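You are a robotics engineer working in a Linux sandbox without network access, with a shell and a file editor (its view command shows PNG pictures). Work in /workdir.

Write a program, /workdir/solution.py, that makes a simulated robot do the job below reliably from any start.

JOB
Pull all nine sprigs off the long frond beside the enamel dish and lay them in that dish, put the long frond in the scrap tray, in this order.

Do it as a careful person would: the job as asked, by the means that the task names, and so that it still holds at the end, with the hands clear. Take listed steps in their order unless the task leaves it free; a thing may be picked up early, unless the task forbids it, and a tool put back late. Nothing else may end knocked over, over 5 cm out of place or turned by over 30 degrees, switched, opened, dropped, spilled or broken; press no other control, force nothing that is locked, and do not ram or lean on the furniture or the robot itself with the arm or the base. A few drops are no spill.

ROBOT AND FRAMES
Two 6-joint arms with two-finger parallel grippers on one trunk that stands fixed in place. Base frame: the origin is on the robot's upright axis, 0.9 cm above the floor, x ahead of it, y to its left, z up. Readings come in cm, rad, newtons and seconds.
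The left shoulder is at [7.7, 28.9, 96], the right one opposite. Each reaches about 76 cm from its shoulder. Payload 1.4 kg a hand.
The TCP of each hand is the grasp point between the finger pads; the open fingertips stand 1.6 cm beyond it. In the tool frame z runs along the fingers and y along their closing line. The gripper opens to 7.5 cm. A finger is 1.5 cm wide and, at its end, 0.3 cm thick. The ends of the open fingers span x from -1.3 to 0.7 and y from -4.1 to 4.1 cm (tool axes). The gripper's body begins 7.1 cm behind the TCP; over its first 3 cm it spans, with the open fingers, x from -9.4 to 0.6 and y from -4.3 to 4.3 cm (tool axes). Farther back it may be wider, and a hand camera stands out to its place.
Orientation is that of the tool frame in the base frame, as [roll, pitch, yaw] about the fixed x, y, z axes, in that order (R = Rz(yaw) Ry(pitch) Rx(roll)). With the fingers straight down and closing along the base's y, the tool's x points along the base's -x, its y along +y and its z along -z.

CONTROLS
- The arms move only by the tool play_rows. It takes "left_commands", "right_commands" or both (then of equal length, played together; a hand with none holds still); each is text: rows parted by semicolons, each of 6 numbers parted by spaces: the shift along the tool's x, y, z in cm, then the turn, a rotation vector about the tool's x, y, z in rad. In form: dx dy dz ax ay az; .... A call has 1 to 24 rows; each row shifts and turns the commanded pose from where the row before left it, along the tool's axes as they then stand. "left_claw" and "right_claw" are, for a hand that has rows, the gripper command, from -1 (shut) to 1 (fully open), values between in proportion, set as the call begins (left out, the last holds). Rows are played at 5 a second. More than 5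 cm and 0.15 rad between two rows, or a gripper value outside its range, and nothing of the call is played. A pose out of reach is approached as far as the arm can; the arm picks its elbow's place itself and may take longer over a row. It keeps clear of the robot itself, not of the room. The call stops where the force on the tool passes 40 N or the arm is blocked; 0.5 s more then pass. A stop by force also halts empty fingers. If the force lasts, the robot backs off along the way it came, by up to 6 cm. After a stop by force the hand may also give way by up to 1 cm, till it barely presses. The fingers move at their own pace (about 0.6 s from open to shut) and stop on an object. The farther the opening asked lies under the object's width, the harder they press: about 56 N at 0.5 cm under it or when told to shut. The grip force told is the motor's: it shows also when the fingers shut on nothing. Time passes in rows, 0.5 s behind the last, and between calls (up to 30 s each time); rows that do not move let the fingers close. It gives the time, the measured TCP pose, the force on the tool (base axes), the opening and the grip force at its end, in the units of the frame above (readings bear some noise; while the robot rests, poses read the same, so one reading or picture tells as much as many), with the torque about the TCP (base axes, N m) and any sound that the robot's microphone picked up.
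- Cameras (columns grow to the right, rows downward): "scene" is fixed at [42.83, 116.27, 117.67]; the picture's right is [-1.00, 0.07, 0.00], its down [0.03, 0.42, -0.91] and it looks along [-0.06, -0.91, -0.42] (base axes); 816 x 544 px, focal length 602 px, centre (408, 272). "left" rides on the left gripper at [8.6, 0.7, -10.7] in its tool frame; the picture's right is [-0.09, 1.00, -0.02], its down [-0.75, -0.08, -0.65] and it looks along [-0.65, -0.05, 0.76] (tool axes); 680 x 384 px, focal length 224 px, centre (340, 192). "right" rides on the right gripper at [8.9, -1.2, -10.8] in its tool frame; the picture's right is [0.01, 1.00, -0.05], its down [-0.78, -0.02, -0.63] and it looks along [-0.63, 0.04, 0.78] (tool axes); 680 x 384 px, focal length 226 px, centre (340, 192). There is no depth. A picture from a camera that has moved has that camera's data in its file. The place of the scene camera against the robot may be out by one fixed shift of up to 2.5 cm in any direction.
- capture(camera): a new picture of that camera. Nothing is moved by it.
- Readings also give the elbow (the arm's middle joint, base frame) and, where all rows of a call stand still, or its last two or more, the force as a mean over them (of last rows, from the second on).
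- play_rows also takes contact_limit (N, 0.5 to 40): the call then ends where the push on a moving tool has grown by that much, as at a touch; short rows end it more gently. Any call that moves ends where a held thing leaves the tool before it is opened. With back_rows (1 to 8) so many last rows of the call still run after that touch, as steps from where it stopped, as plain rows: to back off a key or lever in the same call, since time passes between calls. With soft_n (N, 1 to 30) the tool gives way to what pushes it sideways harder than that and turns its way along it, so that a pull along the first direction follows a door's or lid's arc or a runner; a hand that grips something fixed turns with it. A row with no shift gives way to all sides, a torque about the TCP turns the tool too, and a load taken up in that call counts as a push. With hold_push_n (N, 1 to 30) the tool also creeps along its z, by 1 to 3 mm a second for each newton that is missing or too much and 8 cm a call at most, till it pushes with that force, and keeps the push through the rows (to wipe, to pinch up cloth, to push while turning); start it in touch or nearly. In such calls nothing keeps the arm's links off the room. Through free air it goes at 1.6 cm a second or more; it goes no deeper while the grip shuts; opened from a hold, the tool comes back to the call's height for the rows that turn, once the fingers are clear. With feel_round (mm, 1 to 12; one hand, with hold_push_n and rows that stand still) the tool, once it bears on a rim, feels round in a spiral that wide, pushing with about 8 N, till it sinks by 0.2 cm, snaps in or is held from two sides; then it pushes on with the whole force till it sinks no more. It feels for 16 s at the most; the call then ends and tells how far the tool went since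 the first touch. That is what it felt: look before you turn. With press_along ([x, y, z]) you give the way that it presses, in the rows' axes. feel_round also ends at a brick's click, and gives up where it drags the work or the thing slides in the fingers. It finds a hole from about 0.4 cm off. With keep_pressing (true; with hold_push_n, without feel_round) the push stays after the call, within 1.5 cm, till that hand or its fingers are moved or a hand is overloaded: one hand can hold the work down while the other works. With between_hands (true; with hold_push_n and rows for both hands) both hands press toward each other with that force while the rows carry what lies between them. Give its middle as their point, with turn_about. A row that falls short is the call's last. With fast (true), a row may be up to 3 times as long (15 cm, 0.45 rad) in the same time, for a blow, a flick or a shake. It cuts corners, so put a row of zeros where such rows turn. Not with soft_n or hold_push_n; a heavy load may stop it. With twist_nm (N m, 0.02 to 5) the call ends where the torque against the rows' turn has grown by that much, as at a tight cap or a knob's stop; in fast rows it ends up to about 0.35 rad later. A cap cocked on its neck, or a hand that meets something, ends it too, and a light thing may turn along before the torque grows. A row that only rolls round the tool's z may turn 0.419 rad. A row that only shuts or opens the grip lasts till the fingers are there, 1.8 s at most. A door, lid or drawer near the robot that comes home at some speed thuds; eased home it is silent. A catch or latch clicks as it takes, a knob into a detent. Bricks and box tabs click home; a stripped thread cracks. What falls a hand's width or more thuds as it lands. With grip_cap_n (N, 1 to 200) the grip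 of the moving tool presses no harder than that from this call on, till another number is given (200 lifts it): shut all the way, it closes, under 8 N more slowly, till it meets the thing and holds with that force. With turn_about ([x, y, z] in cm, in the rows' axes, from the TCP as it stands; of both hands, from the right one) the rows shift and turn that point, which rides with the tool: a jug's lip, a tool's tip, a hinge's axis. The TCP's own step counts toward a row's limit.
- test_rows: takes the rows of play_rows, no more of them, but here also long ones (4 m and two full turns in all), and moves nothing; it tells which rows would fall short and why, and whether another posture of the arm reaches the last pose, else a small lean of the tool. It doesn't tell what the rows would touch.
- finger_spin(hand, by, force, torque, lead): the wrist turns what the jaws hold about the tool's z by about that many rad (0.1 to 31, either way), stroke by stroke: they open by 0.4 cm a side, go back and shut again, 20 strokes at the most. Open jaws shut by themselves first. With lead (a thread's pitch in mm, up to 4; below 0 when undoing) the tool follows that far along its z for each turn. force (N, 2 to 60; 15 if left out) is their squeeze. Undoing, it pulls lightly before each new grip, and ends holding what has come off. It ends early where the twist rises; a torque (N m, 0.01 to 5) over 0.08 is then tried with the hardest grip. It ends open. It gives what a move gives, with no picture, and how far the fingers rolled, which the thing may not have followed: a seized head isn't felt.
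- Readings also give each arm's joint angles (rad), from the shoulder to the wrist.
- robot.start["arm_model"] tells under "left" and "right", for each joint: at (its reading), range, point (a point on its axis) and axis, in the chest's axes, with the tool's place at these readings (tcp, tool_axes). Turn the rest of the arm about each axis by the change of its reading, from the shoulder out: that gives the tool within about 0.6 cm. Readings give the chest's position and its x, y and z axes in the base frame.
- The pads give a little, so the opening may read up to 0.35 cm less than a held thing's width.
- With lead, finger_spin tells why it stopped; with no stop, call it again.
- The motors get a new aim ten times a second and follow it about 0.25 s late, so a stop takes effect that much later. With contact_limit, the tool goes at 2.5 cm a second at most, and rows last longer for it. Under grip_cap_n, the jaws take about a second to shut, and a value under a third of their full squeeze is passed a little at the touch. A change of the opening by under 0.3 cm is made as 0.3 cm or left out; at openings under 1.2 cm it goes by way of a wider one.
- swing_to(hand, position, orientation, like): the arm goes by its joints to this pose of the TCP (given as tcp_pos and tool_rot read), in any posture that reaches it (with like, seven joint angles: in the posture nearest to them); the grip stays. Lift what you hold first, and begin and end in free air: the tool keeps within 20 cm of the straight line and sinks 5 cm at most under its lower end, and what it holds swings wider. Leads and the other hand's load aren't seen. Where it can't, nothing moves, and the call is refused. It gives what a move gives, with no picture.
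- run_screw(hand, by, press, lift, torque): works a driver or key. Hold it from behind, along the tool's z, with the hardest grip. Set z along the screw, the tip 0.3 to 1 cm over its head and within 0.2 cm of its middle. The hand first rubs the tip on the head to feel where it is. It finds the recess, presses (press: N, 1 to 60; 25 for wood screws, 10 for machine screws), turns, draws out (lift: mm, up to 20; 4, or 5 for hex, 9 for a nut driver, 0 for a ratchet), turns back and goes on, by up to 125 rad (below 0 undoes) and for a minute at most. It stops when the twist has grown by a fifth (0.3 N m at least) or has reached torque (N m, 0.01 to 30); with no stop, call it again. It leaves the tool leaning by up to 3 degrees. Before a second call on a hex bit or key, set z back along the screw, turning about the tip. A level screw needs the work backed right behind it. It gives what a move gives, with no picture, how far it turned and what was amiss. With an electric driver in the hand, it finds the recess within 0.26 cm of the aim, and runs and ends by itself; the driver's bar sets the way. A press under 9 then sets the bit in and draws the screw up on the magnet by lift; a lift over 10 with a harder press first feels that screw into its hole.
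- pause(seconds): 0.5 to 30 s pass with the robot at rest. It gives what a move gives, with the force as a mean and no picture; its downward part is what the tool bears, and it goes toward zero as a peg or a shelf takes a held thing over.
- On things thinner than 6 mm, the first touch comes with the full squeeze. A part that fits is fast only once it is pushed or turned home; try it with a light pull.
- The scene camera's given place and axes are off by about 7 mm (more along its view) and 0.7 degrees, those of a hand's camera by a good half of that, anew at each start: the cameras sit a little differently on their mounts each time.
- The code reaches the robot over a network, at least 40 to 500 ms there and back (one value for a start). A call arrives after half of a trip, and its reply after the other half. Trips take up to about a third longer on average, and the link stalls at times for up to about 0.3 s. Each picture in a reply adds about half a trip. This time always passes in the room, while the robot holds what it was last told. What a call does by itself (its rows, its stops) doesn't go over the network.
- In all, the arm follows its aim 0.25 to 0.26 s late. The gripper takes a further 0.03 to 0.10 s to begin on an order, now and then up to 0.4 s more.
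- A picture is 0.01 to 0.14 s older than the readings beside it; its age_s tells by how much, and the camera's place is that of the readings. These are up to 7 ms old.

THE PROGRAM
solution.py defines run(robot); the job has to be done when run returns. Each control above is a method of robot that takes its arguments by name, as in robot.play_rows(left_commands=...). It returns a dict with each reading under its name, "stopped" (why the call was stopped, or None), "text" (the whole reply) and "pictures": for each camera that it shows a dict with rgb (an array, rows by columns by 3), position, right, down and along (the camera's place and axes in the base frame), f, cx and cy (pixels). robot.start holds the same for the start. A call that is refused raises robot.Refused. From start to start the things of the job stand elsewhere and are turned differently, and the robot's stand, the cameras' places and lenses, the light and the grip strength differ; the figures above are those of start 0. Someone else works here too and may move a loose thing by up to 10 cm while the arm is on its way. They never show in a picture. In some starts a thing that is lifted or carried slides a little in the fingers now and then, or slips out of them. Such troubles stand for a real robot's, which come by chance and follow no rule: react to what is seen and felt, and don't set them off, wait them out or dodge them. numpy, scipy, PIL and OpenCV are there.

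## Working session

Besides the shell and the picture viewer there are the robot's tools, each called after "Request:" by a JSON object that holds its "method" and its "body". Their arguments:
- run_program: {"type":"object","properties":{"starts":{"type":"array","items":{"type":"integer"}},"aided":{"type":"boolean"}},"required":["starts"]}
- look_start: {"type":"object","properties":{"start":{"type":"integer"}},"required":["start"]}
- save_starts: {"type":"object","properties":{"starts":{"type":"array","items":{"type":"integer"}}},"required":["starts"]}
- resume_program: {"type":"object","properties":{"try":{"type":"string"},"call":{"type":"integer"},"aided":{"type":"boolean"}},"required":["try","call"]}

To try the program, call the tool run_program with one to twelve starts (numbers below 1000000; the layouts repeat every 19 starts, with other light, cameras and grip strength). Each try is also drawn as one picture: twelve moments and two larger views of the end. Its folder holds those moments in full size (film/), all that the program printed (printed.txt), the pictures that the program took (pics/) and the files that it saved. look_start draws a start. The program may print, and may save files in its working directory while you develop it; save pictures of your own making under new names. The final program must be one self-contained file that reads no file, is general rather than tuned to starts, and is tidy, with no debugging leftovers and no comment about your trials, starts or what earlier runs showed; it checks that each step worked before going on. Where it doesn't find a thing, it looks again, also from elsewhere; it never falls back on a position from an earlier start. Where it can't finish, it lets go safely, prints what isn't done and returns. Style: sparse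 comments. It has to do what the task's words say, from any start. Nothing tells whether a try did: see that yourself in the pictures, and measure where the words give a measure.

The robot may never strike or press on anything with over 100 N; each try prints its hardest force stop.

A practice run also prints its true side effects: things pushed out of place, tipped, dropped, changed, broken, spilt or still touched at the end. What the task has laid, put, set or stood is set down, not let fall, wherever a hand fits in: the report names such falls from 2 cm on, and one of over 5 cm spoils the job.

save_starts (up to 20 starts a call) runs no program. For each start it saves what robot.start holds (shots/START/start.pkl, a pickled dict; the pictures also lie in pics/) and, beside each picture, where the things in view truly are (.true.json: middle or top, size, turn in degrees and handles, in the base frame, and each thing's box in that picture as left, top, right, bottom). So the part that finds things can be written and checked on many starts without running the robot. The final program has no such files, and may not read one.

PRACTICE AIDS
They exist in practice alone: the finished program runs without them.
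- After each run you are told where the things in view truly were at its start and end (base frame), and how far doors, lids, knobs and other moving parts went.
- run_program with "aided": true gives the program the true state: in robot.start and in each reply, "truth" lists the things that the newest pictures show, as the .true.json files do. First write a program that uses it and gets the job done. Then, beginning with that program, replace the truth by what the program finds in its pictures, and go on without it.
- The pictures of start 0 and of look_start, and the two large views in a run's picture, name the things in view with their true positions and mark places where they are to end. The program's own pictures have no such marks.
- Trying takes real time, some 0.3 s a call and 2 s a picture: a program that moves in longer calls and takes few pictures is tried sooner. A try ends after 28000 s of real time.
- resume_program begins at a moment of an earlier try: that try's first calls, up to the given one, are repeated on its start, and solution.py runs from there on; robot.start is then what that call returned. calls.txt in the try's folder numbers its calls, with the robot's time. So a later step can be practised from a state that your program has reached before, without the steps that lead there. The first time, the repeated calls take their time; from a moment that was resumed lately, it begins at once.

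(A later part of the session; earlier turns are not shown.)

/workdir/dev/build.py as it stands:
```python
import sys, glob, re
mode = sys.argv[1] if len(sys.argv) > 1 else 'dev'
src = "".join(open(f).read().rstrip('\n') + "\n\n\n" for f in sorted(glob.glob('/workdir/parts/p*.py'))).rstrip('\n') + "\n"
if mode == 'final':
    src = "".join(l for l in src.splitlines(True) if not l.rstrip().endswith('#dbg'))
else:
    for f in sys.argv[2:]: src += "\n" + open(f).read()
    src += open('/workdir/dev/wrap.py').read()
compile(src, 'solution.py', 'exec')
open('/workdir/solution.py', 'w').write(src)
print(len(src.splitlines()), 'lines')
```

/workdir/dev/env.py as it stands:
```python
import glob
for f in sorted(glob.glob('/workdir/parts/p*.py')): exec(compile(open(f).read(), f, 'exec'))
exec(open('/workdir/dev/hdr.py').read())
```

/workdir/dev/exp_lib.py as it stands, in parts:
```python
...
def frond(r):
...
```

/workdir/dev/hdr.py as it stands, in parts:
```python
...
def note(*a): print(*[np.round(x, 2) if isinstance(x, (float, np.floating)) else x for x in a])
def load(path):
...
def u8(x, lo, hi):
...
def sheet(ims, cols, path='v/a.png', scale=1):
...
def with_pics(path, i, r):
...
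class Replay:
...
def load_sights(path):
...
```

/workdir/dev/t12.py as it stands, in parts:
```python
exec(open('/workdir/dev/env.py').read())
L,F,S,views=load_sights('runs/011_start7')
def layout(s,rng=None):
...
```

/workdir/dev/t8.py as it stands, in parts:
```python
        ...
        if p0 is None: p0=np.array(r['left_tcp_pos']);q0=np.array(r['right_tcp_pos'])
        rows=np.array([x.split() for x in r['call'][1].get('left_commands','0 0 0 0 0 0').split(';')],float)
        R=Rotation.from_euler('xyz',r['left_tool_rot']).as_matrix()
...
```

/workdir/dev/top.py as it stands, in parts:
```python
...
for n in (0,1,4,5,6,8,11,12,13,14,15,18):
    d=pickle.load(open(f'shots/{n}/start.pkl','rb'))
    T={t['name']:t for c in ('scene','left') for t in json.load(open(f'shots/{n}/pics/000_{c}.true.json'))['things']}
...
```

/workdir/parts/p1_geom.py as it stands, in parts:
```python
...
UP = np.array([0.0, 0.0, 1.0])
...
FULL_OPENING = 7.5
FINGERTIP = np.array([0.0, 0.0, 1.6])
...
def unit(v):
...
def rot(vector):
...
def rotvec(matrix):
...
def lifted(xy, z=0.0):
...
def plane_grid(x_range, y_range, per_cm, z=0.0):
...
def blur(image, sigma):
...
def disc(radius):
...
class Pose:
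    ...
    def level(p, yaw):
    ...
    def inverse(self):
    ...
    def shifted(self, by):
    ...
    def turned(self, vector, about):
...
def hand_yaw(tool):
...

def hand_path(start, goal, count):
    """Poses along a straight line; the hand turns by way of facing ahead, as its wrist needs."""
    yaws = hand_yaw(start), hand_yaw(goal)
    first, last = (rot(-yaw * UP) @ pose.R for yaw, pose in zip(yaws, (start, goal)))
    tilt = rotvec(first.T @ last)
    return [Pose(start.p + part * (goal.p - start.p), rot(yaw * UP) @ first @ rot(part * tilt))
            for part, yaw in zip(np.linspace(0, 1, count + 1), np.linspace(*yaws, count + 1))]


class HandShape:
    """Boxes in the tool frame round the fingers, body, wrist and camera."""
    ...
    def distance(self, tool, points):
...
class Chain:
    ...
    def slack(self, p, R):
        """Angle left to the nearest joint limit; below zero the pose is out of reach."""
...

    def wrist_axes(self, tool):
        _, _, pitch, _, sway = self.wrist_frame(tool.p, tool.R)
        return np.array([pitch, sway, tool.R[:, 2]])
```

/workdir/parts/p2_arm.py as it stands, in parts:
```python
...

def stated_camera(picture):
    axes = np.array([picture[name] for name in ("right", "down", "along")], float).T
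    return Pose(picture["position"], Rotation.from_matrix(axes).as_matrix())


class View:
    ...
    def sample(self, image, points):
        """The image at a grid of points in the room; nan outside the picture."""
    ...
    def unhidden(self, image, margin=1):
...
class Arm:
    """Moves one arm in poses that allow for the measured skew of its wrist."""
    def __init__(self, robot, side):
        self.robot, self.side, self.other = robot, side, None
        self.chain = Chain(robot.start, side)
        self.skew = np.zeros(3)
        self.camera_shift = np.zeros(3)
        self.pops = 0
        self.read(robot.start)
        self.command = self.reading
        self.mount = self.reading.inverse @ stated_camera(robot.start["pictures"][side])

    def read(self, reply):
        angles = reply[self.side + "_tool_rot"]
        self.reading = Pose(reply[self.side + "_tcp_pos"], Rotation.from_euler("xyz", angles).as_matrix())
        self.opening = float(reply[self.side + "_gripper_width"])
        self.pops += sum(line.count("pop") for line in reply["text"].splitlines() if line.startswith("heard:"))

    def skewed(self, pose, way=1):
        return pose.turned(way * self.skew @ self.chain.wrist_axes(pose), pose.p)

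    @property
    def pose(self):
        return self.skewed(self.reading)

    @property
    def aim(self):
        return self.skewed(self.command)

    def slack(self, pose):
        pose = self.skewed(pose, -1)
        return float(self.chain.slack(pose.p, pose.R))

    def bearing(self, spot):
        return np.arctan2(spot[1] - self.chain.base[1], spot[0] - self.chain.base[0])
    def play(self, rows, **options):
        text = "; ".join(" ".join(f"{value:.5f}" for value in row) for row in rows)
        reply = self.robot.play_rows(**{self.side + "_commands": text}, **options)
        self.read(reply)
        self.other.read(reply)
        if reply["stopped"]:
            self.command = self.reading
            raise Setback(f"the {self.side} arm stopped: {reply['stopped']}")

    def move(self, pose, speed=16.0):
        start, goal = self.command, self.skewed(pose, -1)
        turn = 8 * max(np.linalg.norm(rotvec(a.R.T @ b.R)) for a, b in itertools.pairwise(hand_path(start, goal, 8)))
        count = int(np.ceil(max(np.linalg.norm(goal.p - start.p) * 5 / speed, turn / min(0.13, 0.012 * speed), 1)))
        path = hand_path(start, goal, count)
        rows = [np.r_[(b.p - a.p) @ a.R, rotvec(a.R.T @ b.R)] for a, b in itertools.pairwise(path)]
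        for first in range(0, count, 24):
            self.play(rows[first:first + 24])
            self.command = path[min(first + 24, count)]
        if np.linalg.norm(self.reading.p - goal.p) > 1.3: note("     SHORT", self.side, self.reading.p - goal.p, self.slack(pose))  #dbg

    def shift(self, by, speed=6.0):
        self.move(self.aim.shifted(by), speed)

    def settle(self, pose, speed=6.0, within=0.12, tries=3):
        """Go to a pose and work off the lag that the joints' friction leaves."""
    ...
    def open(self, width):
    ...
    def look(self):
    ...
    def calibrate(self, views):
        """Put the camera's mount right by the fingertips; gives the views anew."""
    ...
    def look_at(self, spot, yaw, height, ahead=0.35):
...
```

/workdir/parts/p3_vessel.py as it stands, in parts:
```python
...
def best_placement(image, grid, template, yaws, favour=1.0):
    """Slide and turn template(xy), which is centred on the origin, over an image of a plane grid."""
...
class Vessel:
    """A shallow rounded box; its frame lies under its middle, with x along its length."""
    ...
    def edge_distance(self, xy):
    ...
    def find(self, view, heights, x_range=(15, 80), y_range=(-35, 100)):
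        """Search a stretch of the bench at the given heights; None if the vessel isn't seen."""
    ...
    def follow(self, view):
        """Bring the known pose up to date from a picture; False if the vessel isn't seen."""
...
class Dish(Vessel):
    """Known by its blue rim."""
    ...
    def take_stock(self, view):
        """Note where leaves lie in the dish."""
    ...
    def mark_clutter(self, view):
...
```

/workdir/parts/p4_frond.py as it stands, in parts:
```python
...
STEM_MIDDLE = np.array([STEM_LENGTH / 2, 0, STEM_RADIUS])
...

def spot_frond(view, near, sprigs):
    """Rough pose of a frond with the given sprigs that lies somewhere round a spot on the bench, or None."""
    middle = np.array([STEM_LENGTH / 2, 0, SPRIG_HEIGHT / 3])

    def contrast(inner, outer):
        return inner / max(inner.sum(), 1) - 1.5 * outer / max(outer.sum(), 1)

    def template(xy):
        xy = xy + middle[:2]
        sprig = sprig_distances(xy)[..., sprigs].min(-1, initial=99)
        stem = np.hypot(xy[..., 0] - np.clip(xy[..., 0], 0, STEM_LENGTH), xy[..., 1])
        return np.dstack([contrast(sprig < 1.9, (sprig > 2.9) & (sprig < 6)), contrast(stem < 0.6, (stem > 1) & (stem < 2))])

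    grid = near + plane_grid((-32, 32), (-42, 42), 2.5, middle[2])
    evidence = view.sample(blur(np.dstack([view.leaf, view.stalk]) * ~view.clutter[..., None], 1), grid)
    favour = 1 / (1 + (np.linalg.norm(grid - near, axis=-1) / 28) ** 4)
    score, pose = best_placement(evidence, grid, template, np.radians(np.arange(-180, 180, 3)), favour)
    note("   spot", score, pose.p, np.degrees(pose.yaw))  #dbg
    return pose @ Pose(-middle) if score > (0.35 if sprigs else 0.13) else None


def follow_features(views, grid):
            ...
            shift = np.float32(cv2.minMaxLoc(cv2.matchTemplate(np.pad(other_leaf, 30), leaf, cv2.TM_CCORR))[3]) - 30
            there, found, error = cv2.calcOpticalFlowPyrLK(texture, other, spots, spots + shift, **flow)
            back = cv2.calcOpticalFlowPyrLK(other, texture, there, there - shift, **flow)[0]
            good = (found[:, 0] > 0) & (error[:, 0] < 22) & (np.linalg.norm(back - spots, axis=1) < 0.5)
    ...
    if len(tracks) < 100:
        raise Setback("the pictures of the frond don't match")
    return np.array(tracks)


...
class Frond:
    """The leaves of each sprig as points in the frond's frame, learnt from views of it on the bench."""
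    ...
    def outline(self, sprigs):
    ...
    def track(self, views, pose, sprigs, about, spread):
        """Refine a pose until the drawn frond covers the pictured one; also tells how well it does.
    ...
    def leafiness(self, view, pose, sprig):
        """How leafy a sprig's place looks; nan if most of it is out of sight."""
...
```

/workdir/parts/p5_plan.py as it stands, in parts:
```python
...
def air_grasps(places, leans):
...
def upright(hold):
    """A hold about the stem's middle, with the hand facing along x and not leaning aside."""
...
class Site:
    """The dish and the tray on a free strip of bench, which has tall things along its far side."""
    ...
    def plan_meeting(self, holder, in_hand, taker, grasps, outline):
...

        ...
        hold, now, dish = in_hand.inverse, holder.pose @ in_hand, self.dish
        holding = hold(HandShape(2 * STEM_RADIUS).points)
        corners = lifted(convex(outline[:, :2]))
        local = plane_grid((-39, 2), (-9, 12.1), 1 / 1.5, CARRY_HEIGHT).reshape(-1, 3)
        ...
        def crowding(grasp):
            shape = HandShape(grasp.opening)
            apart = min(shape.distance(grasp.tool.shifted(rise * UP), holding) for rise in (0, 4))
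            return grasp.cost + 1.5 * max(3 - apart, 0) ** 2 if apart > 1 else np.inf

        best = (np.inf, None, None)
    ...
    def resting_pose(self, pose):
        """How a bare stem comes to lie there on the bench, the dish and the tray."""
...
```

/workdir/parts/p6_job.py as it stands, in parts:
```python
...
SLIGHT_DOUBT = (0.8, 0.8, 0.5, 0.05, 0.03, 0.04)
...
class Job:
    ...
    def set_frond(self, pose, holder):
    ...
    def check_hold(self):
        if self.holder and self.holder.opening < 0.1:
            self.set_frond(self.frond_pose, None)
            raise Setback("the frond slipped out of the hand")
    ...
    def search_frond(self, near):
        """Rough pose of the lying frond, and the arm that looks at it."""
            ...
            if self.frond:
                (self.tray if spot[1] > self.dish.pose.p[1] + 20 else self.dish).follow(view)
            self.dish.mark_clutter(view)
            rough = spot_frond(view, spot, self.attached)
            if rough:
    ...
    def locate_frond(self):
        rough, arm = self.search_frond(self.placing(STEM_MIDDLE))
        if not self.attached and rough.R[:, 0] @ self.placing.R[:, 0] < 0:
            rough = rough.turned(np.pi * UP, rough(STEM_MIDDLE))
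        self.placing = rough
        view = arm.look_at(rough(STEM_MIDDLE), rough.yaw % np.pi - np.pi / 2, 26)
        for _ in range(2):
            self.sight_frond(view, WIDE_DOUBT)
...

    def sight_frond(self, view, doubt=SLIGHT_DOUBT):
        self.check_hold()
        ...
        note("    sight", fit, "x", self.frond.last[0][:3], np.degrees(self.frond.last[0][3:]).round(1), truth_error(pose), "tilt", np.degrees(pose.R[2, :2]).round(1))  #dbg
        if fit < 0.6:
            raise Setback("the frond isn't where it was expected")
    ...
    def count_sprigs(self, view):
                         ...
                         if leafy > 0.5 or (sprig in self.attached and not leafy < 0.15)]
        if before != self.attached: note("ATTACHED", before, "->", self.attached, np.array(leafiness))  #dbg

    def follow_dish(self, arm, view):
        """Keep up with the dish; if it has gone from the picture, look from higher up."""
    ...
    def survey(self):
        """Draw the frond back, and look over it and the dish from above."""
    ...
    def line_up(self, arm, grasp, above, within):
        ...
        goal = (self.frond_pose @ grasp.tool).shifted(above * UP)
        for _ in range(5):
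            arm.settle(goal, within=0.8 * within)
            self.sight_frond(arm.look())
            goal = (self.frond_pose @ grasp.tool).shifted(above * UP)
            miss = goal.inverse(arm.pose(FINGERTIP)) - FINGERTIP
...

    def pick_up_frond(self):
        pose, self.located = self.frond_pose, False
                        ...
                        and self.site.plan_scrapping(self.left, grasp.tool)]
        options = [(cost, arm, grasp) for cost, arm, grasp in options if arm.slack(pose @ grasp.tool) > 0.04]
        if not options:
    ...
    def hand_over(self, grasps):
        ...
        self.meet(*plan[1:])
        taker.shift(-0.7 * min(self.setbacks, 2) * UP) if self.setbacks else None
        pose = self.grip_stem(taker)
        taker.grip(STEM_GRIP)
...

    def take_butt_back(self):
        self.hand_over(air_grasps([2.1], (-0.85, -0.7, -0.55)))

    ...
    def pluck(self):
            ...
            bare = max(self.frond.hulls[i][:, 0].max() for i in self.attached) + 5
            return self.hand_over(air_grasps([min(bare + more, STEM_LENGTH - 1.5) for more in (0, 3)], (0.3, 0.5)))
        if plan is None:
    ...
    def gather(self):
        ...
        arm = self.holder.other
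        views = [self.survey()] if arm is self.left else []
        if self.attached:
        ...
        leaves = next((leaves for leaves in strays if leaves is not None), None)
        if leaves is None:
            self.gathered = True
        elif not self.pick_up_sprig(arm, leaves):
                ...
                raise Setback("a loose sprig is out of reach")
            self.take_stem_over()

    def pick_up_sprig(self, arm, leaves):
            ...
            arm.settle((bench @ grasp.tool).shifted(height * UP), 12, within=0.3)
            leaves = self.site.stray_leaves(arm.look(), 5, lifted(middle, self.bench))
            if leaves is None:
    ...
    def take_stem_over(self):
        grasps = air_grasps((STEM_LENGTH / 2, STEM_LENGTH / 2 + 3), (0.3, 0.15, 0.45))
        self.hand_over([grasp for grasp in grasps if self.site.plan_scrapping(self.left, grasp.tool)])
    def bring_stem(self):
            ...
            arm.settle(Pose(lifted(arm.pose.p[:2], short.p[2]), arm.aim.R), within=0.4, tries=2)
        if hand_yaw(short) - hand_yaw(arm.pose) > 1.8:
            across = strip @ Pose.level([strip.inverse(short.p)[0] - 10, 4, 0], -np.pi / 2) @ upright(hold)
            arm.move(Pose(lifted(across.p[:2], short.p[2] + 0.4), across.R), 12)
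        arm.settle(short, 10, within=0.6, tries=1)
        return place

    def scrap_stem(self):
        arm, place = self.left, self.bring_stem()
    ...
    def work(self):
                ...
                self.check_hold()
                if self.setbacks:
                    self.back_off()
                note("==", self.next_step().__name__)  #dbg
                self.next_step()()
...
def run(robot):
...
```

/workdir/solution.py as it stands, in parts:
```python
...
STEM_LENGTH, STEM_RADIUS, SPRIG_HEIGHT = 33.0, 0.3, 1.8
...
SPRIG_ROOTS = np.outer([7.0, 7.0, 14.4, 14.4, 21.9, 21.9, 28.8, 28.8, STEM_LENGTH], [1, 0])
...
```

```bash
cd /workdir && python3 - <<'E'
p='/workdir/parts/p5_plan.py';s=open(p).read()
s+='''
    def stray_leaves(self, view, centre, radius):
        """Leaves of a single sprig that lies near a spot, outside the dish or on its rim; or None."""
        per_cm = 5
        grid = centre + plane_grid(*[(-radius - 10, radius + 10)] * 2, per_cm, SPRIG_HEIGHT / 2)
        leafy = np.nan_to_num(view.sample(view.unhidden(view.leaf), grid)) > 0.55
        leafy = cv2.morphologyEx(np.uint8(leafy), cv2.MORPH_OPEN, disc(1)) > 0
        outside = np.float32(leafy & (self.dish.edge_distance(self.dish.pose.inverse(grid)) > 0)) / per_cm ** 2
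        close, wide = (cv2.filter2D(outside, -1, disc(reach * per_cm)) for reach in (3, 10))
        likely = (close > 3.5) & (wide < 60) & (np.linalg.norm(grid - centre, axis=-1) < radius)
        likely &= self.strip.inverse(grid)[..., 1] > -16
        note("   strays?", close.max(), wide.max(), likely.any())  #dbg
        if not likely.any():
            return None
        spot, points = grid[likely][blur(outside, 1.5 * per_cm)[likely].argmax()], grid[leafy]
        for reach in (3, 3.3, 3.6):
            leaves = points[np.linalg.norm(points - spot, axis=1) < reach]
            spot = leaves.mean(0)
        return leaves
'''
open(p,'w').write(s)
p='/workdir/parts/p6_job.py';s=open(p).read()
a=s.index('        views = [self.survey()]');b=s.index('        if leaves is None:\n            self.gathered')
s=s[:a]+'''        view = self.survey() if arm is self.left else arm.look_at(self.dish.pose.p, 0, 28, 0.42)
        if self.attached:
            return
        leaves = self.site.stray_leaves(view, self.dish.pose.p, 21)
        for along in (-26, -46):
            if leaves is None and self.laid < len(SPRIG_ROOTS):
                spot = self.site.strip([along, 0, 0])
                view = arm.look_at(spot, 0, 28, 0.42) if arm is self.right else view
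                leaves = self.site.stray_leaves(view, spot, 18)
'''+s[b:]
s=s.replace("self.site.stray_leaves(arm.look(), 5, lifted(middle, self.bench))","self.site.stray_leaves(arm.look(), lifted(middle, self.bench), 4)")
s=s.replace("for more in (0, 3)]","for more in (0, 3, 6, 9)]").replace("(-0.85, -0.7, -0.55)","(-0.85, -0.7)")
s=s.replace("air_grasps((STEM_LENGTH / 2, STEM_LENGTH / 2 + 3), (0.3, 0.15, 0.45))","air_grasps(STEM_LENGTH / 2 + np.arange(0, 10, 3), (0.3, 0.15, 0.45))")
s=s.replace("        taker.shift(-0.7 * min(self.setbacks, 2) * UP) if self.setbacks else None\n","        if self.setbacks:\n            taker.shift(-0.7 * min(self.setbacks, 2) * UP)\n")
open(p,'w').write(s)
E
cat > dev/t13.py <<'E'
exec(open('/workdir/dev/env.py').read())
L,F,S,views=load_sights('runs/011_start7')
for c in (40,57,66,174):
    s=S[c];V=views(s);o=[]
    for d in ([0,0],[2,0],[3,0],[0,2],[0,3.5],[7.4,0],[-7.4,0],[5,5],[0,8],[-4,3]):
        p,l=F.track(V,Pose(*s['out'])@Pose([*d,0]),s['sprigs'],s['about'],SLIGHT_DOUBT)
        o.append(f"{l:.2f}({np.linalg.norm(p([16,0,0])-Pose(*s['out'])([16,0,0])):.1f})")
    print(c,*o)
v=views(S[288])[0];site=Site();D=site.dish;D.pose=D.find(v,[75.6]);site.strip=D.pose
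t0=time.time();D.take_stock(v);D.mark_clutter(v);print(time.time()-t0)
print([F.leafiness(v,Pose(*S[288]['out']),i) for i in range(9)])
site.stray_leaves(v,D.pose.p,21)
for a in (-26,-46): l=site.stray_leaves(v,D.pose([a,0,0]),18); print(l is not None and (len(l),l.mean(0)))
v.clutter[:]=0;spot_frond(views(S[57])[0],np.array([46,-24,80.]),list(range(9)))
D.mark_clutter(v);spot_frond(v,np.array([46,-24,80.]),[])
im=v.rgb[...,::-1].copy();im[v.clutter,2]=255
sheet([im,u8(v.stalk,0,1)],2)
E
python3 dev/t13.py
```

```text
40 0.97(0.0) 0.97(0.0) 0.97(0.0) 0.97(0.0) 0.97(0.0) 0.81(7.0) 0.66(8.0) 0.25(7.5) 0.55(7.9) 0.51(2.9)
57 0.91(0.2) 0.91(0.2) 0.90(0.5) 0.90(0.2) 0.47(2.2) 0.50(6.5) 0.63(7.9) 0.23(5.5) 0.32(7.6) 0.53(5.3)
66 0.90(0.1) 0.90(0.1) 0.90(0.2) 0.89(0.3) 0.42(3.5) 0.19(6.1) 0.41(8.6) 0.29(6.6) 0.42(8.8) 0.52(5.1)
174 0.91(0.0) 0.91(0.1) 0.91(0.1) 0.91(0.1) 0.85(0.4) 0.54(7.4) 0.65(8.3) 0.34(3.7) 0.27(8.2) 0.55(6.4)
0.05038928985595703
[np.float32(0.5035828), np.float32(0.6900401), np.float32(0.0), np.float32(0.0), np.float32(0.0), np.float32(7.9441146e-05), np.float32(0.0), np.float32(0.0020040413), np.float32(0.0)]
   strays? 0.0 0.0 False
   strays? 9.8 35.2 False
False
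   strays? 29.16 294.2 True
(264, array([ 42.92, -33.55,  77.  ]))
   spot 0.4 [ 44.4 -24.   80.6] -84.0
   spot 0.28 [ 43.6 -16.4  80.6] -78.0
```

```bash
cd /workdir && python3 - <<'E'
p='/workdir/parts/p4_frond.py';s=open(p).read()
s=s.replace("def spot_frond(view, near, sprigs):","def spot_frond(view, near, sprigs, yaw=None):")
s=s.replace("    score, pose = best_placement(evidence, grid, template, np.radians(np.arange(-180, 180, 3)), favour)","    yaws = np.arange(-np.pi, np.pi, 0.05) if yaw is None else yaw + np.arange(-1.2, 1.2, 0.03)\n    score, pose = best_placement(evidence, grid, template, yaws, favour)")
open(p,'w').write(s)
p='/workdir/parts/p6_job.py';s=open(p).read()
s=s.replace("rough = spot_frond(view, spot, self.attached)","rough = spot_frond(view, spot, self.attached, self.placing and self.placing.yaw)")
s=s.replace('''        rough, arm = self.search_frond(self.placing(STEM_MIDDLE))
        if not self.attached and rough.R[:, 0] @ self.placing.R[:, 0] < 0:
            rough = rough.turned(np.pi * UP, rough(STEM_MIDDLE))
        self.placing = rough
        view = arm.look_at(rough(STEM_MIDDLE), rough.yaw % np.pi - np.pi / 2, 26)
''','''        self.placing, arm = self.search_frond(self.placing(STEM_MIDDLE))
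        view = arm.look_at(self.placing(STEM_MIDDLE), self.placing.yaw % np.pi - np.pi / 2, 26)
        self.follow_nearer_vessel(view)
''')
s=s.replace('''                (self.tray if spot[1] > self.dish.pose.p[1] + 20 else self.dish).follow(view)
''','''                self.follow_nearer_vessel(view)
''')
s=s.replace('''    def follow_dish(self''','''    def follow_nearer_vessel(self, view):
        min(self.dish, self.tray, key=lambda vessel: np.linalg.norm(vessel.pose.p - view.tool.p)).follow(view)

    def follow_dish(self''')
s=s.replace("def sight_frond(self, view, doubt=SLIGHT_DOUBT):","def sight_frond(self, view, doubt=SLIGHT_DOUBT, least_fit=0.6):").replace("if fit < 0.6:","if fit < least_fit:")
s=s.replace('''            self.sight_frond(arm.look())
            goal''','''            self.sight_frond(arm.look(), least_fit=least_fit)
            goal''').replace('''        for _ in range(5):
            arm.settle(goal''','''        # A lying frond may have been pushed along, so that one pair of sprigs passes for the next.
        least_fit = 0.86 - 0.04 * self.setbacks if self.attached and not self.holder else 0.6
        for _ in range(5):
            arm.settle(goal''')
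open(p,'w').write(s)
E
cat > dev/mock.py <<'E'
# logic-level mock: true perception, kinematic grasping, clearance checks
exec(open('/workdir/dev/t12.py').read())
import traceback,functools
STATE={};VERB=[False]
def truth_error(*a,**k): return ''
def note(*a):
    if VERB[0] or str(a[0]).split()[0] in('SETBACK','FAILED','ATTACHED','STRAY'): print('   ',W.step,*a)
    if a[0]=='==': W.step=a[1];W.steps.append(a[1])
class World:
    class Refused(Exception): pass
    def __init__(s,n,faults):
        s.start=pickle.load(open(f'shots/{n}/start.pkl','rb'));s.start.setdefault('text','')
        l,r,s.site,fr=layout(n);s.arm={'left':l,'right':r};s.pose={k:a.reading for k,a in s.arm.items()};s.w={'left':7.5,'right':7.5}
        s.frond=fr;s.z=fr.p[2];s.holds={};s.loose={};s.carry={};s.t=0;s.calls=0;s.pics=0;s.step='';s.steps=[];s.seen={};s.faults=faults;s.rng=np.random.default_rng(n)
    att=property(lambda s:[i for i in range(9) if i not in s.loose])
    def flag(s,what,v,lim):
        k=(s.step,what)
        if v<lim: s.seen[k]=min(s.seen.get(k,9),round(float(v),2))
    def drop(s):
        p=s.site.resting_pose(s.frond);s.frond=p
    def check(s,side):
        P=s.pose[side];H=HandShape(s.w[side]);o='left' if side=='right' else 'right';HO=HandShape(s.w[o])
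        s.flag('reach '+side,s.arm[side].chain.slack(P.p,P.R),-.02)
        s.flag('hands',min(H.distance(P,s.pose[o](HO.points)),HO.distance(s.pose[o],P(H.points))),2)
        s.flag('bench '+side,P(H.points)[:,2].min()-s.z,-.3)
        rims=np.vstack([v.pose(v.edge) for v in(s.site.dish,s.site.tray)]);s.flag('rim '+side,min(H.distance(P,rims),np.linalg.norm(rims-P(FINGERTIP),axis=1).min()),.3)
        pts=s.frond(F.outline(s.att)[::8]+.5*UP)
        for name,q in (('bowl '+side,P(H.points)),('bowl frond',pts)):
            a,b,c=s.site.strip.inverse(q).T;s.flag(name,np.where((a>-25)&(c<14),b+np.interp(c,(4,9),(14,11)),9).min(),-.5)
        for k in s.pose:
            if k not in s.holds: 
                h=HandShape(s.w[k]);h.low,h.high=h.low[2:],h.high[2:];s.flag('frond-'+k,h.distance(s.pose[k],pts),1.2)
        if s.holds: s.flag('frond-rim',np.linalg.norm(pts[:,None]-rims,axis=2).min(),1.2)
    def play_rows(s,grip_cap_n=None,**kw):
        side='left' if 'left_commands' in kw else 'right';text='';stop=None;s.calls+=1;s.t+=.7
        for f in list(s.faults):
            if f(s,side): s.faults.remove(f)
        for row in np.array([r.split() for r in kw[side+'_commands'].split(';')],float):
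            assert np.linalg.norm(row[:3])<=5 and np.linalg.norm(row[3:])<=.15,row
            s.cmd=getattr(s,'cmd',dict(s.pose));P=s.cmd[side]=s.cmd[side]@Pose(row[:3],rot(row[3:]));s.t+=.2
            low=P([[-1.3,0,1.6],[.7,0,1.6]])[:,2].min();floor=s.z+.4*any(v.edge_distance(v.pose.inverse(P.p))<0 for v in(s.site.dish,s.site.tray))
            P=s.pose[side]=P.shifted(max(floor-low,0)*UP)
            if side in s.holds:
                if len(s.holds)>1: s.flag('tug',-np.abs(row).max(),-.01)
                s.frond=P@s.holds[side]
            if side in s.carry:
                i,h=s.carry[side]
                if i not in s.loose and row.any(): text='heard: pop'
                if row.any(): s.loose[i]=P@h
            s.check(side)
        if side+'_claw' in kw:
            w=(kw[side+'_claw']+1)*3.75;P=s.pose[side];tip=s.frond.inverse(P(FINGERTIP))
            if w>0:
                s.w[side]=w
                if s.holds.pop(side,None) and not s.holds: s.flag('fall',s.z-s.frond(STEM_MIDDLE)[2],-2.4);s.drop()
                if side in s.carry: s.let(side)
            elif side not in s.holds and side not in s.carry:
                s.w[side]=0
                d=[np.linalg.norm(s.loose.get(i,s.frond)(F.leaves[i].mean(0))-P(FINGERTIP)) for i in range(9)];i=int(np.argmin(d))
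                if abs(tip[1])<1 and -2.5<tip[2]<1 and 0<tip[0]<33: s.holds[side]=P.inverse@s.frond;s.w[side]=.45
                elif d[i]<2.8: s.carry[side]=(i,P.inverse@s.loose.get(i,s.frond));s.w[side]=3.8
        out={'stopped':stop,'text':text}
        for k,P in s.pose.items(): out.update({k+'_tcp_pos':P.p,k+'_tool_rot':Rotation.from_matrix(P.R).as_euler('xyz'),k+'_gripper_width':s.w[k]})
        return out
    def let(s,side):
        i,_=s.carry.pop(side)
        if i in s.loose: s.loose[i]=Pose.level(lifted(s.loose[i].p[:2],s.z),s.loose[i].yaw)
    def capture(s,camera): s.pics+=1;return {'pictures':{camera:None}}
class MView:
    leaf=None
    def __init__(s,arm): s.tool=arm.pose;s.camera=arm.pose@arm.mount;s.wrist_axes=np.eye(3)
    def unhidden(s,x): return x
    def sample(s,image,grid):
        from scipy.spatial import cKDTree
        if not W.loose: return np.zeros(grid.shape[:2])
        P=np.vstack([p(F.leaves[i]) for i,p in W.loose.items()]);return np.float32(cKDTree(P[:,:2]).query(grid[...,:2],distance_upper_bound=.1)[0]<.1)
Arm.view=lambda s,p:MView(s);Arm.calibrate=lambda s,v:v
true_of=lambda v:(W.site.dish if isinstance(v,Dish) else W.site.tray).pose
Vessel.find=lambda s,*a:true_of(s);Vessel.fit=lambda s,*a:true_of(s);Dish.mark_clutter=lambda *a:None
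def spot_frond(view,near,sprigs,yaw=None): return W.frond if np.linalg.norm(W.frond(STEM_MIDDLE)-near)<20 else None
def _init(s,v,r): s.leaves,s.hulls,s.skew,s.pose=F.leaves,F.hulls,np.zeros(3),W.frond
Frond.__init__=_init;Frond.last=[np.zeros(6)]
Frond.track=lambda s,v,pose,*a:(W.frond,1.) if np.linalg.norm(pose(STEM_MIDDLE)-W.frond(STEM_MIDDLE))<3 else (pose,.3)
Frond.leafiness=lambda s,v,p,i:.7*(i not in W.loose)
def when(step,count,calls,act):
    st={'n':0}
    def f(s,side):
        if s.step==step and s.steps.count(step)==count:
            st['n']+=1
            if st['n']>calls: act(s);return True
    return f
def slip(s):
    for k in s.holds: s.w[k]=0
    s.holds.clear();s.drop()
def slip_sprig(s):
    for k in list(s.carry): s.let(k);s.w[k]=0
def nudge(what,d):
    def act(s):
        if what=='frond': s.frond=s.frond.shifted(lifted(d))
        else: getattr(s.site,what).pose=getattr(s.site,what).pose.shifted(lifted(d))
    return act
def shed(i):
    def act(s): s.loose[i]=Pose.level(lifted(s.frond.p[:2],s.z),s.frond.yaw)
    return act
FAULTS=dict(none=lambda:[],nudge=lambda:[when('pick_up_frond',1,1,nudge('frond',[-5,-4])),when('lay',1,3,nudge('dish',[-4,4])),when('scrap_stem',1,3,nudge('tray',[2,9]))],
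  slip=lambda:[when('pluck',1,1,slip),when('pluck',9,7,slip),when('lay',3,1,slip_sprig),when('scrap_stem',1,3,slip)],
  shed=lambda:[when('pluck',1,0,shed(1)),when('pluck',1,1,shed(8)),when('take_stem_over',1,0,slip)])
args=sys.argv[1:];VERB[0]='-v' in args
for n in [int(a) for a in args[1:] if a!='-v']:
    W=World(n,FAULTS[args[0]]());t0=time.time()
    try: run(W)
    except Exception: traceback.print_exc()
    D=W.site.dish;T=W.site.tray
    print(n,'in dish',sum(D.edge_distance(D.pose.inverse(p(F.leaves[i]))).max()<0 for i,p in W.loose.items()),'stem',T.edge_distance(T.pose.inverse(W.frond([[0,0,0],[33,0,0]]))).max().round(1),'regrips',W.steps.count('take_butt_back'),f"{W.t:.0f}s {W.calls} calls {W.pics} pics cpu {time.time()-t0:.0f}",*[f"{a}/{b}:{v}" for (a,b),v in W.seen.items()],flush=True)
E
export OMP_NUM_THREADS=1 OPENBLAS_NUM_THREADS=1; (python3 dev/mock.py none 0 1 2 3 4 5 6 7 8 > /tmp/m1 2>&1 &  python3 dev/mock.py none 9 10 11 12 13 14 15 16 17 18 >/tmp/m2 2>&1; wait); cat /tmp/m1 /tmp/m2 | head -60
```

```text
0 in dish 9 stem -2.5 regrips 1 369s 225 calls 68 pics cpu 11 learn_frond/reach right:-0.12 pick_up_frond/reach right:-0.08 pluck/reach right:-0.61 take_butt_back/reach right:-0.74 take_stem_over/reach left:-0.52 scrap_stem/reach right:-0.13 scrap_stem/bowl frond:-1.08
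1 in dish 9 stem -2.5 regrips 0 334s 203 calls 63 pics cpu 8 learn_frond/bowl right:-4.48 pick_up_frond/bench right:-0.38 pluck/hands:1.39 take_stem_over/reach right:-0.09 scrap_stem/reach right:-0.12
2 in dish 9 stem -2.5 regrips 1 362s 225 calls 68 pics cpu 8 learn_frond/bowl right:-2.86 pick_up_frond/reach right:-0.03 pluck/reach right:-0.03 scrap_stem/reach right:-0.17 scrap_stem/bowl frond:-0.92
3 in dish 9 stem -2.5 regrips 0 332s 202 calls 63 pics cpu 8 pick_up_frond/bench right:-0.38 pick_up_frond/frond-rim:1.18 pluck/hands:1.48 take_stem_over/reach right:-0.47 scrap_stem/reach right:-0.34
4 in dish 9 stem -2.5 regrips 1 370s 224 calls 68 pics cpu 12 learn_frond/reach right:-0.03 pick_up_frond/reach right:-0.08 pluck/hands:1.5 pluck/reach right:-0.54 take_butt_back/reach right:-0.85 lay/reach left:-0.05 take_stem_over/reach left:-0.24 scrap_stem/reach right:-0.21 scrap_stem/bowl frond:-0.72
5 in dish 9 stem -2.5 regrips 0 337s 203 calls 63 pics cpu 8 pick_up_frond/bench right:-0.38 pluck/hands:0.68 take_stem_over/reach right:-0.03 scrap_stem/reach right:-0.14
6 in dish 9 stem -2.5 regrips 1 367s 225 calls 68 pics cpu 9 learn_frond/bowl right:-2.44 pick_up_frond/reach right:-0.04 take_stem_over/reach right:-0.09 scrap_stem/reach right:-0.17 scrap_stem/bowl frond:-1.58 scrap_stem/bowl left:-3.52
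7 in dish 9 stem -2.5 regrips 0 334s 202 calls 63 pics cpu 8 pick_up_frond/bench right:-0.38 pluck/hands:1.34 take_stem_over/reach right:-0.04 scrap_stem/reach right:-0.15
8 in dish 9 stem -2.5 regrips 1 372s 225 calls 68 pics cpu 9 pick_up_frond/reach right:-0.07 pluck/hands:0.93 pluck/reach right:-0.47 take_butt_back/reach right:-0.26 take_stem_over/reach right:-0.48 scrap_stem/reach right:-0.52
9 in dish 9 stem -2.5 regrips 0 333s 203 calls 63 pics cpu 9 learn_frond/bowl right:-1.37 pick_up_frond/bench right:-0.38 pick_up_frond/frond-rim:1.12 pluck/hands:1.34 scrap_stem/bowl frond:-1.09 scrap_stem/bowl left:-1.41
10 in dish 9 stem -2.5 regrips 0 325s 203 calls 63 pics cpu 8 pick_up_frond/bench right:-0.38 pluck/hands:1.34 scrap_stem/reach right:-0.03
11 in dish 9 stem -2.5 regrips 1 370s 226 calls 68 pics cpu 18 learn_frond/reach right:-0.16 pick_up_frond/reach right:-0.08 pluck/hands:1.33 scrap_stem/reach right:-0.34 scrap_stem/bowl frond:-0.54 locate_frond/reach left:-0.52
12 in dish 9 stem -2.5 regrips 1 369s 225 calls 68 pics cpu 10 pick_up_frond/reach right:-0.07 pluck/reach right:-0.27 take_butt_back/reach right:-0.59 take_stem_over/reach left:-0.49 scrap_stem/reach right:-0.24 scrap_stem/bowl frond:-1.15
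13 in dish 9 stem -2.5 regrips 0 329s 203 calls 63 pics cpu 8 learn_frond/bowl right:-4.38 learn_frond/reach right:-0.08 pick_up_frond/bench right:-0.38 pluck/hands:0.68 take_stem_over/reach right:-0.12 scrap_stem/reach right:-0.15
14 in dish 9 stem -2.5 regrips 0 333s 203 calls 63 pics cpu 8 learn_frond/reach right:-0.23 learn_frond/bowl right:-0.63 pick_up_frond/bench right:-0.38 pluck/hands:1.34 take_stem_over/reach right:-0.47 scrap_stem/reach right:-0.46
15 in dish 9 stem -2.5 regrips 1 369s 224 calls 68 pics cpu 8 pick_up_frond/reach right:-0.07 pluck/hands:1.72 pluck/reach right:-0.38 take_butt_back/reach right:-0.22 scrap_stem/reach right:-0.22
16 in dish 9 stem -2.5 regrips 0 334s 202 calls 63 pics cpu 8 pick_up_frond/bench right:-0.38 pluck/hands:1.34 take_stem_over/reach right:-0.36 scrap_stem/reach right:-0.3
17 in dish 9 stem -2.5 regrips 1 359s 225 calls 68 pics cpu 9 pick_up_frond/reach right:-0.06 scrap_stem/reach right:-0.13 scrap_stem/bowl frond:-0.8
18 in dish 9 stem -2.5 regrips 1 371s 225 calls 68 pics cpu 10 pick_up_frond/reach right:-0.2 pluck/reach right:-0.64 take_butt_back/reach right:-0.71 take_stem_over/reach left:-0.27 scrap_stem/reach right:-0.13
```

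```bash
cd /workdir && python3 - <<'E'
p='/workdir/parts/p1_geom.py';s=open(p).read()
s=s.replace('''    def wrist_axes(self, tool):''','''    def drawn_in(self, pose):
        """The pose itself, or the nearest one toward the shoulder that is within reach."""
        spots = pose.p + np.outer(np.arange(0, 16, 0.2), unit((self.base - pose.p) * [1, 1, 0]))
        return Pose(spots[(self.slack(spots, pose.R) > 0).argmax()], pose.R)

    def wrist_axes(self, tool):''')
s=s.replace('''def hand_path(start, goal, count):
    """Poses along a straight line; the hand turns by way of facing ahead, as its wrist needs."""
    yaws = hand_yaw(start), hand_yaw(goal)
    first, last = (rot(-yaw * UP) @ pose.R for yaw, pose in zip(yaws, (start, goal)))
    tilt = rotvec(first.T @ last)
''','''def hand_path(start, goal, step, turn):
    """Poses along a straight line; the hand turns by way of facing ahead, as its wrist needs."""
    yaws = hand_yaw(start), hand_yaw(goal)
    first, last = (rot(-yaw * UP) @ pose.R for yaw, pose in zip(yaws, (start, goal)))
    tilt = rotvec(first.T @ last)
    angle = np.linalg.norm(first @ tilt + (yaws[1] - yaws[0]) * UP)
    count = int(np.ceil(max(np.linalg.norm(goal.p - start.p) / step, angle / turn, 1)))
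''')
open(p,'w').write(s)
p='/workdir/parts/p2_arm.py';s=open(p).read()
a=s.index('        start, goal = self.command, self.skewed(pose, -1)');b=s.index('    def shift(self')
s=s[:a]+'''        line = hand_path(self.command, self.skewed(pose, -1), speed / 5, min(0.13, 0.012 * speed))
        path = line[:1]
        for waypoint in line[1:]:
            path += hand_path(path[-1], self.chain.drawn_in(waypoint), 4.5, 0.145)[1:]
        for first in range(0, len(path) - 1, MOST_ROWS):
            part = path[first:first + MOST_ROWS + 1]
            self.play([np.r_[(b.p - a.p) @ a.R, rotvec(a.R.T @ b.R)] for a, b in itertools.pairwise(part)])
            self.command = part[-1]
        if np.linalg.norm(self.reading.p - self.command.p) > 1.3: note("     SHORT", self.side, self.reading.p - self.command.p, self.slack(pose))  #dbg

'''+s[b:]
s=s.replace("def stated_camera","MOST_ROWS = 24\n\n\ndef stated_camera")
open(p,'w').write(s)
p='/workdir/parts/p5_plan.py';s=open(p).read()
s=s.replace("        holding = hold(HandShape(2 * STEM_RADIUS).points)\n","")
s=s.replace('''            shape = HandShape(grasp.opening)
            apart = min(shape.distance(grasp.tool.shifted(rise * UP), holding) for rise in (0, 4))
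            return grasp.cost + 1.5 * max(3 - apart, 0) ** 2 if apart > 1 else np.inf
''','''            holding, taking = HandShape(2 * STEM_RADIUS), HandShape(grasp.opening)
            apart = min(min(taking.distance(tool, hold(holding.points)), holding.distance(hold, tool(taking.points)))
                        for tool in (grasp.tool, grasp.tool.shifted(5 * UP)))
            return grasp.cost + 1.5 * max(3 - apart, 0) ** 2 if apart > 1.3 else np.inf
''')
open(p,'w').write(s)
p='/workdir/parts/p6_job.py';s=open(p).read()
a=s.index('        if hand_yaw(short) - hand_yaw(arm.pose) > 1.8:');b=s.index('        arm.settle(short, 10')
s=s[:a]+'''        for along, yaw in ((-6, -np.pi / 2), (6, -0.5)):
            turning = strip @ Pose.level([along, 2.5, 0], yaw) @ upright(hold)
            if hand_yaw(turning) - hand_yaw(arm.pose) > 0.3 and strip.inverse(arm.pose.p)[0] < along:
                arm.move(Pose(lifted(turning.p[:2], short.p[2] + 0.4), turning.R), 12)
'''+s[b:]
s=s.replace("if arm.slack(pose @ grasp.tool) > 0.04]","if arm.slack((pose @ grasp.tool).shifted(2 * UP)) > 0.03]")
open(p,'w').write(s)
E
export OMP_NUM_THREADS=1 OPENBLAS_NUM_THREADS=1; sed -i "s/-s.z,-.3)/-s.z,-.5)/" dev/mock.py; (python3 dev/mock.py none 0 1 2 3 4 5 6 7 8 > /tmp/m1 2>&1 &  python3 dev/mock.py none 9 10 11 12 13 14 15 16 17 18 >/tmp/m2 2>&1; wait); cat /tmp/m1 /tmp/m2 | head -60 | sed -e 's/in dish 9 stem -2.5/ok/' -e 's/[0-9]*s [0-9]* calls.*cpu [0-9]*//'; for f in nudge slip shed; do echo $f; python3 dev/mock.py $f 7 0 2>&1 | head -40; done
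```

```text
0 ok regrips 1  scrap_stem/bowl frond:-1.6
1 ok regrips 0  learn_frond/bowl right:-4.48 pluck/hands:1.48 scrap_stem/bowl frond:-1.53
2 ok regrips 1  learn_frond/bowl right:-2.86 scrap_stem/bowl frond:-1.49
3 ok regrips 0  pick_up_frond/frond-rim:1.18 pluck/hands:1.48 scrap_stem/bowl frond:-1.5
4 ok regrips 1  scrap_stem/bowl frond:-1.47
5 ok regrips 1  scrap_stem/bowl frond:-1.52
6 ok regrips 1  learn_frond/bowl right:-2.44 scrap_stem/bowl frond:-1.47 scrap_stem/bowl left:-3.52
7 ok regrips 1  scrap_stem/bowl frond:-1.49
8 ok regrips 1  scrap_stem/bowl frond:-1.49
9 ok regrips 1  learn_frond/bowl right:-1.37 pick_up_frond/frond-rim:1.12 scrap_stem/bowl frond:-1.53 scrap_stem/bowl left:-1.41
10 ok regrips 0  pluck/hands:1.48 scrap_stem/bowl frond:-1.51
11 ok regrips 1  scrap_stem/bowl frond:-1.4
12 ok regrips 1  scrap_stem/bowl frond:-1.5
13 ok regrips 0  learn_frond/bowl right:-4.38 pluck/hands:1.48 scrap_stem/bowl frond:-1.55
14 ok regrips 1  scrap_stem/bowl frond:-1.53
15 ok regrips 1  pluck/hands:1.54 scrap_stem/bowl frond:-1.54
16 ok regrips 1  scrap_stem/bowl frond:-1.5
17 ok regrips 1  scrap_stem/bowl frond:-1.47
18 ok regrips 1  scrap_stem/bowl frond:-1.48
nudge
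    pick_up_frond SETBACK the frond isn't where it was expected
    scrap_stem SETBACK the scrap tray was moved
7 in dish 9 stem -2.5 regrips 1 385s 232 calls 72 pics cpu 16 scrap_stem/bowl frond:-1.57
    pick_up_frond SETBACK the frond isn't where it was expected
    scrap_stem SETBACK the scrap tray was moved
0 in dish 9 stem -2.5 regrips 1 389s 231 calls 72 pics cpu 17 scrap_stem/bowl frond:-1.51
slip
    pluck SETBACK the frond slipped out of the hand
    lay SETBACK a sprig slipped out of the hand
    pluck SETBACK the left hand missed the stem
    pluck SETBACK the frond slipped out of the hand
7 in dish 9 stem -2.5 regrips 1 506s 315 calls 92 pics cpu 19 pick_up_frond/bench right:-0.72 pick_up_frond/frond-rim:0.51 scrap_stem/bowl frond:-2.11 pick_up_frond/bowl frond:-0.65 scrap_stem/fall:-2.69
    pluck SETBACK the frond slipped out of the hand
    lay SETBACK a sprig slipped out of the hand
    pluck SETBACK the frond slipped out of the hand
    locate_frond SETBACK the frond wasn't found
    locate_frond SETBACK the frond wasn't found
    locate_frond SETBACK the frond wasn't found
    locate_frond SETBACK the frond wasn't found
    locate_frond SETBACK the frond wasn't found
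    locate_frond SETBACK the frond wasn't found
    locate_frond FAILED the frond wasn't found
Not done: the frond isn't in the scrap tray (the frond wasn't found).
0 in dish 9 stem 39.3 regrips 2 552s 322 calls 113 pics cpu 22 pick_up_frond/frond-rim:0.55 scrap_stem/bowl frond:-1.6
shed
    pluck ATTACHED [0, 1, 2, 3, 4, 5, 6, 7, 8] -> [0, 2, 3, 4, 5, 6, 7, 8] [0.7 0.  0.7 0.7 0.7 0.7 0.7 0.7 0.7]
    pluck SETBACK the fingers shut on no sprig
    gather STRAY left [-18.77   7.23   0.9 ] 294 90
    gather STRAY left [-18.78   7.23   0.9 ] 294 90
    gather STRAY left [-18.75   7.23   0.9 ] 295 90
    gather STRAY left [-47.26  12.41   0.9 ] 406 90
    gather STRAY right [-47.26  12.41   0.9 ] 406 90
    gather STRAY right [-47.2   12.46   0.9 ] 410 90
    gather STRAY right [-47.24  12.47   0.9 ] 413 90
7 in dish 9 stem -2.5 regrips 0 367s 225 calls 71 pics cpu 13 pluck/hands:1.54 gather/bowl frond:-1.49
    pluck ATTACHED [0, 1, 2, 3, 4, 5, 6, 7, 8] -> [0, 2, 3, 4, 5, 6, 7, 8] [0.7 0.  0.7 0.7 0.7 0.7 0.7 0.7 0.7]
    pluck SETBACK the fingers shut on no sprig
    gather STRAY left [-18.52  -4.25   0.9 ] 283 90
    gather STRAY right [-18.52  -4.25   0.9 ] 283 90
    gather STRAY right [-18.54  -4.24   0.9 ] 292 90
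    gather STRAY right [-18.55  -4.25   0.9 ] 293 90
    gather STRAY right [-46.74   1.71   0.9 ] 420 90
    gather STRAY right [-46.89   1.54   0.9 ] 419 90
    gather STRAY right [-46.85   1.53   0.9 ] 418 90
0 in dish 9 stem -2.5 regrips 1 413s 250 calls 75 pics cpu 15 gather/bowl frond:-1.6
```

```bash
cd /workdir && python3 - <<'E'
p='/workdir/parts/p2_arm.py';s=open(p).read()
s=s.replace('''        self.pops = 0
''','''        self.pops, self.opening, self.last_full = 0, FULL_OPENING, None
''')
s=s.replace('''        self.opening = float(reply[''','''        if not self.empty:
            self.last_full = self.pose
        self.opening = float(reply[''')
s=s.replace('''    @property
    def aim(self):''','''    @property
    def empty(self):
        return self.opening < 0.1

    @property
    def aim(self):''')
open(p,'w').write(s)
p='/workdir/parts/p6_job.py';s=open(p).read()
s=s.replace('''        if self.holder and self.holder.opening < 0.1:
            self.set_frond(self.frond_pose, None)''','''        if self.holder and self.holder.empty:
            self.set_frond(self.holder.last_full @ self.placing, None)''')
s=s.replace("[along, 2.5, 0]","[along, 3.2, 0]")
open(p,'w').write(s)
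E
export OMP_NUM_THREADS=1;  python3 dev/mock.py slip 0 2>&1 | tail -5; python3 dev/build.py dev
```

```text
    locate_frond SETBACK the frond wasn't found
    locate_frond SETBACK the frond wasn't found
    locate_frond FAILED the frond wasn't found
Not done: the frond isn't in the scrap tray (the frond wasn't found).
0 in dish 9 stem 39.7 regrips 2 552s 322 calls 113 pics cpu 22 pick_up_frond/frond-rim:0.55 scrap_stem/bowl frond:-0.95
1636 lines
```

Request:
{"method": "run_program", "body": {"starts": [45,57,51,49], "aided": true}}

```text
start 45: the simulator could not run this start; take another

start 57: the simulator could not run this start; take another

start 51: the simulator could not run this start; take another

start 49: the simulator could not run this start; take another
```

```bash
cd /workdir; ls runs | tail -6; ls -la runs/014* 2>/dev/null; df -h /workdir | tail -1; free -m
```

```text
013_start3
013_start9
014_start45
014_start49
014_start51
014_start57
runs/014_start45:
total 96
drwxr-xr-x  4 agent agent  4096 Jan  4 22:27 .
drwxr-xr-x 39 agent agent  4096 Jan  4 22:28 ..
drwxr-xr-x  2 agent agent  4096 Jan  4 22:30 .link
drwxr-xr-x  2 agent agent  4096 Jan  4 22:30 pics
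-rw-r--r--  1 agent agent     0 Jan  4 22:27 printed.txt
-rw-r--r--  1 agent agent 81242 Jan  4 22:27 solution.py

runs/014_start49:
total 96
drwxr-xr-x  4 agent agent  4096 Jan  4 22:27 .
drwxr-xr-x 39 agent agent  4096 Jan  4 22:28 ..
drwxr-xr-x  2 agent agent  4096 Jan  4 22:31 .link
drwxr-xr-x  2 agent agent  4096 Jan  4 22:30 pics
-rw-r--r--  1 agent agent     0 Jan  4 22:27 printed.txt
-rw-r--r--  1 agent agent 81242 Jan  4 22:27 solution.py

runs/014_start51:
total 96
drwxr-xr-x  4 agent agent  4096 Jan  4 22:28 .
drwxr-xr-x 39 agent agent  4096 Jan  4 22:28 ..
drwxr-xr-x  2 agent agent  4096 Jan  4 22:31 .link
drwxr-xr-x  2 agent agent  4096 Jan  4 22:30 pics
-rw-r--r--  1 agent agent     0 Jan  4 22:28 printed.txt
-rw-r--r--  1 agent agent 81242 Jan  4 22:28 solution.py

runs/014_start57:
total 96
drwxr-xr-x  4 agent agent  4096 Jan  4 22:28 .
drwxr-xr-x 39 agent agent  4096 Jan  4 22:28 ..
drwxr-xr-x  2 agent agent  4096 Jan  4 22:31 .link
drwxr-xr-x  2 agent agent  4096 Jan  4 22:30 pics
-rw-r--r--  1 agent agent     0 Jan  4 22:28 printed.txt
-rw-r--r--  1 agent agent 81242 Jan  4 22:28 solution.py
/dev/vda        252G  2.2G   80G   3% /
               total        used        free      shared  buff/cache   available
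Mem:            3984         321        3599          13         285        3663
Swap:              0           0           0
```

```bash
cd /workdir && for d in runs/014*; do echo $d; ls -l --time-style=full-iso $d/pics | grep png | awk '{print $7,$9}' | tail -2; ls $d/pics | grep -c png; done; ps aux --sort=-rss | head -5 | cut -c1-150; dmesg 2>/dev/null | tail -5; cat > dev/t14.py <<'E'
exec(open('/workdir/dev/env.py').read())
import resource
STATE={}
def truth_error(*a,**k): return ''
def note(*a): print(resource.getrusage(0).ru_maxrss//1024,'MB',round(time.process_time(),1),*a)
R=Replay('runs/011_start7',35);note('loaded')
caps=[i for i in range(1,36) if R.L[i]['call'][0]=='capture']
arm=Arm(R,'right');views=[arm.view(with_pics('',i,R.L[i])['pictures']['right']) for i in caps[-11:]]
note('views')
rough=spot_frond(views[0],np.array([45,-22,75.6]),list(range(9)))
F=Frond(arm.calibrate(views[1:]),rough);note('done')
E
python3 dev/t14.py
```

```text
runs/014_start45
00:00:00.000000000 041_right.png
00:00:00.000000000 044_right.png
21
runs/014_start49
00:00:00.000000000 083_left.png
00:00:00.000000000 093_left.png
28
runs/014_start51
00:00:00.000000000 041_right.png
00:00:00.000000000 044_right.png
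21
runs/014_start57
00:00:00.000000000 084_right.png
00:00:00.000000000 091_right.png
31
USER       PID %CPU %MEM    VSZ   RSS TTY      STAT START   TIME COMMAND
root         1  0.2  0.3  65796 13520 ?        S<Ll 18:22   0:37 /process_api --firecracker-init --addr 0.0.0.0:2024 --max-ws-buffer-size 32768 --bloc
agent      450  0.0  0.1   6192  5268 ?        Ss   18:22   0:00 bash /dev/fd/3
agent     4165  0.0  0.1   7112  4200 ?        R    22:31   0:00 ps aux --sort=-rss
125 MB 0.8 loaded
208 MB 1.2 views
218 MB 4.2    spot 0.7002164251296329 [ 45.8 -23.2  76.2] 100.74931961410239
219 MB 4.2    camera shift right [ 0.11 -0.13 -0.05]
284 MB 17.9    BA 584 441 [1.02 0.73 1.26] 1.1158780303799718
284 MB 17.9    plane [0.41 0.57] -0.11924621213693626 154 0.19809659760985016
443 MB 18.4    stem [-0.55  0.9   0.3 ] 0.1940748 0.25307882
443 MB 26.1    learnt likeness [0.94 0.97 0.98 0.98 0.98 0.98 0.95 0.98 0.98 0.98]
443 MB 26.7 done
```

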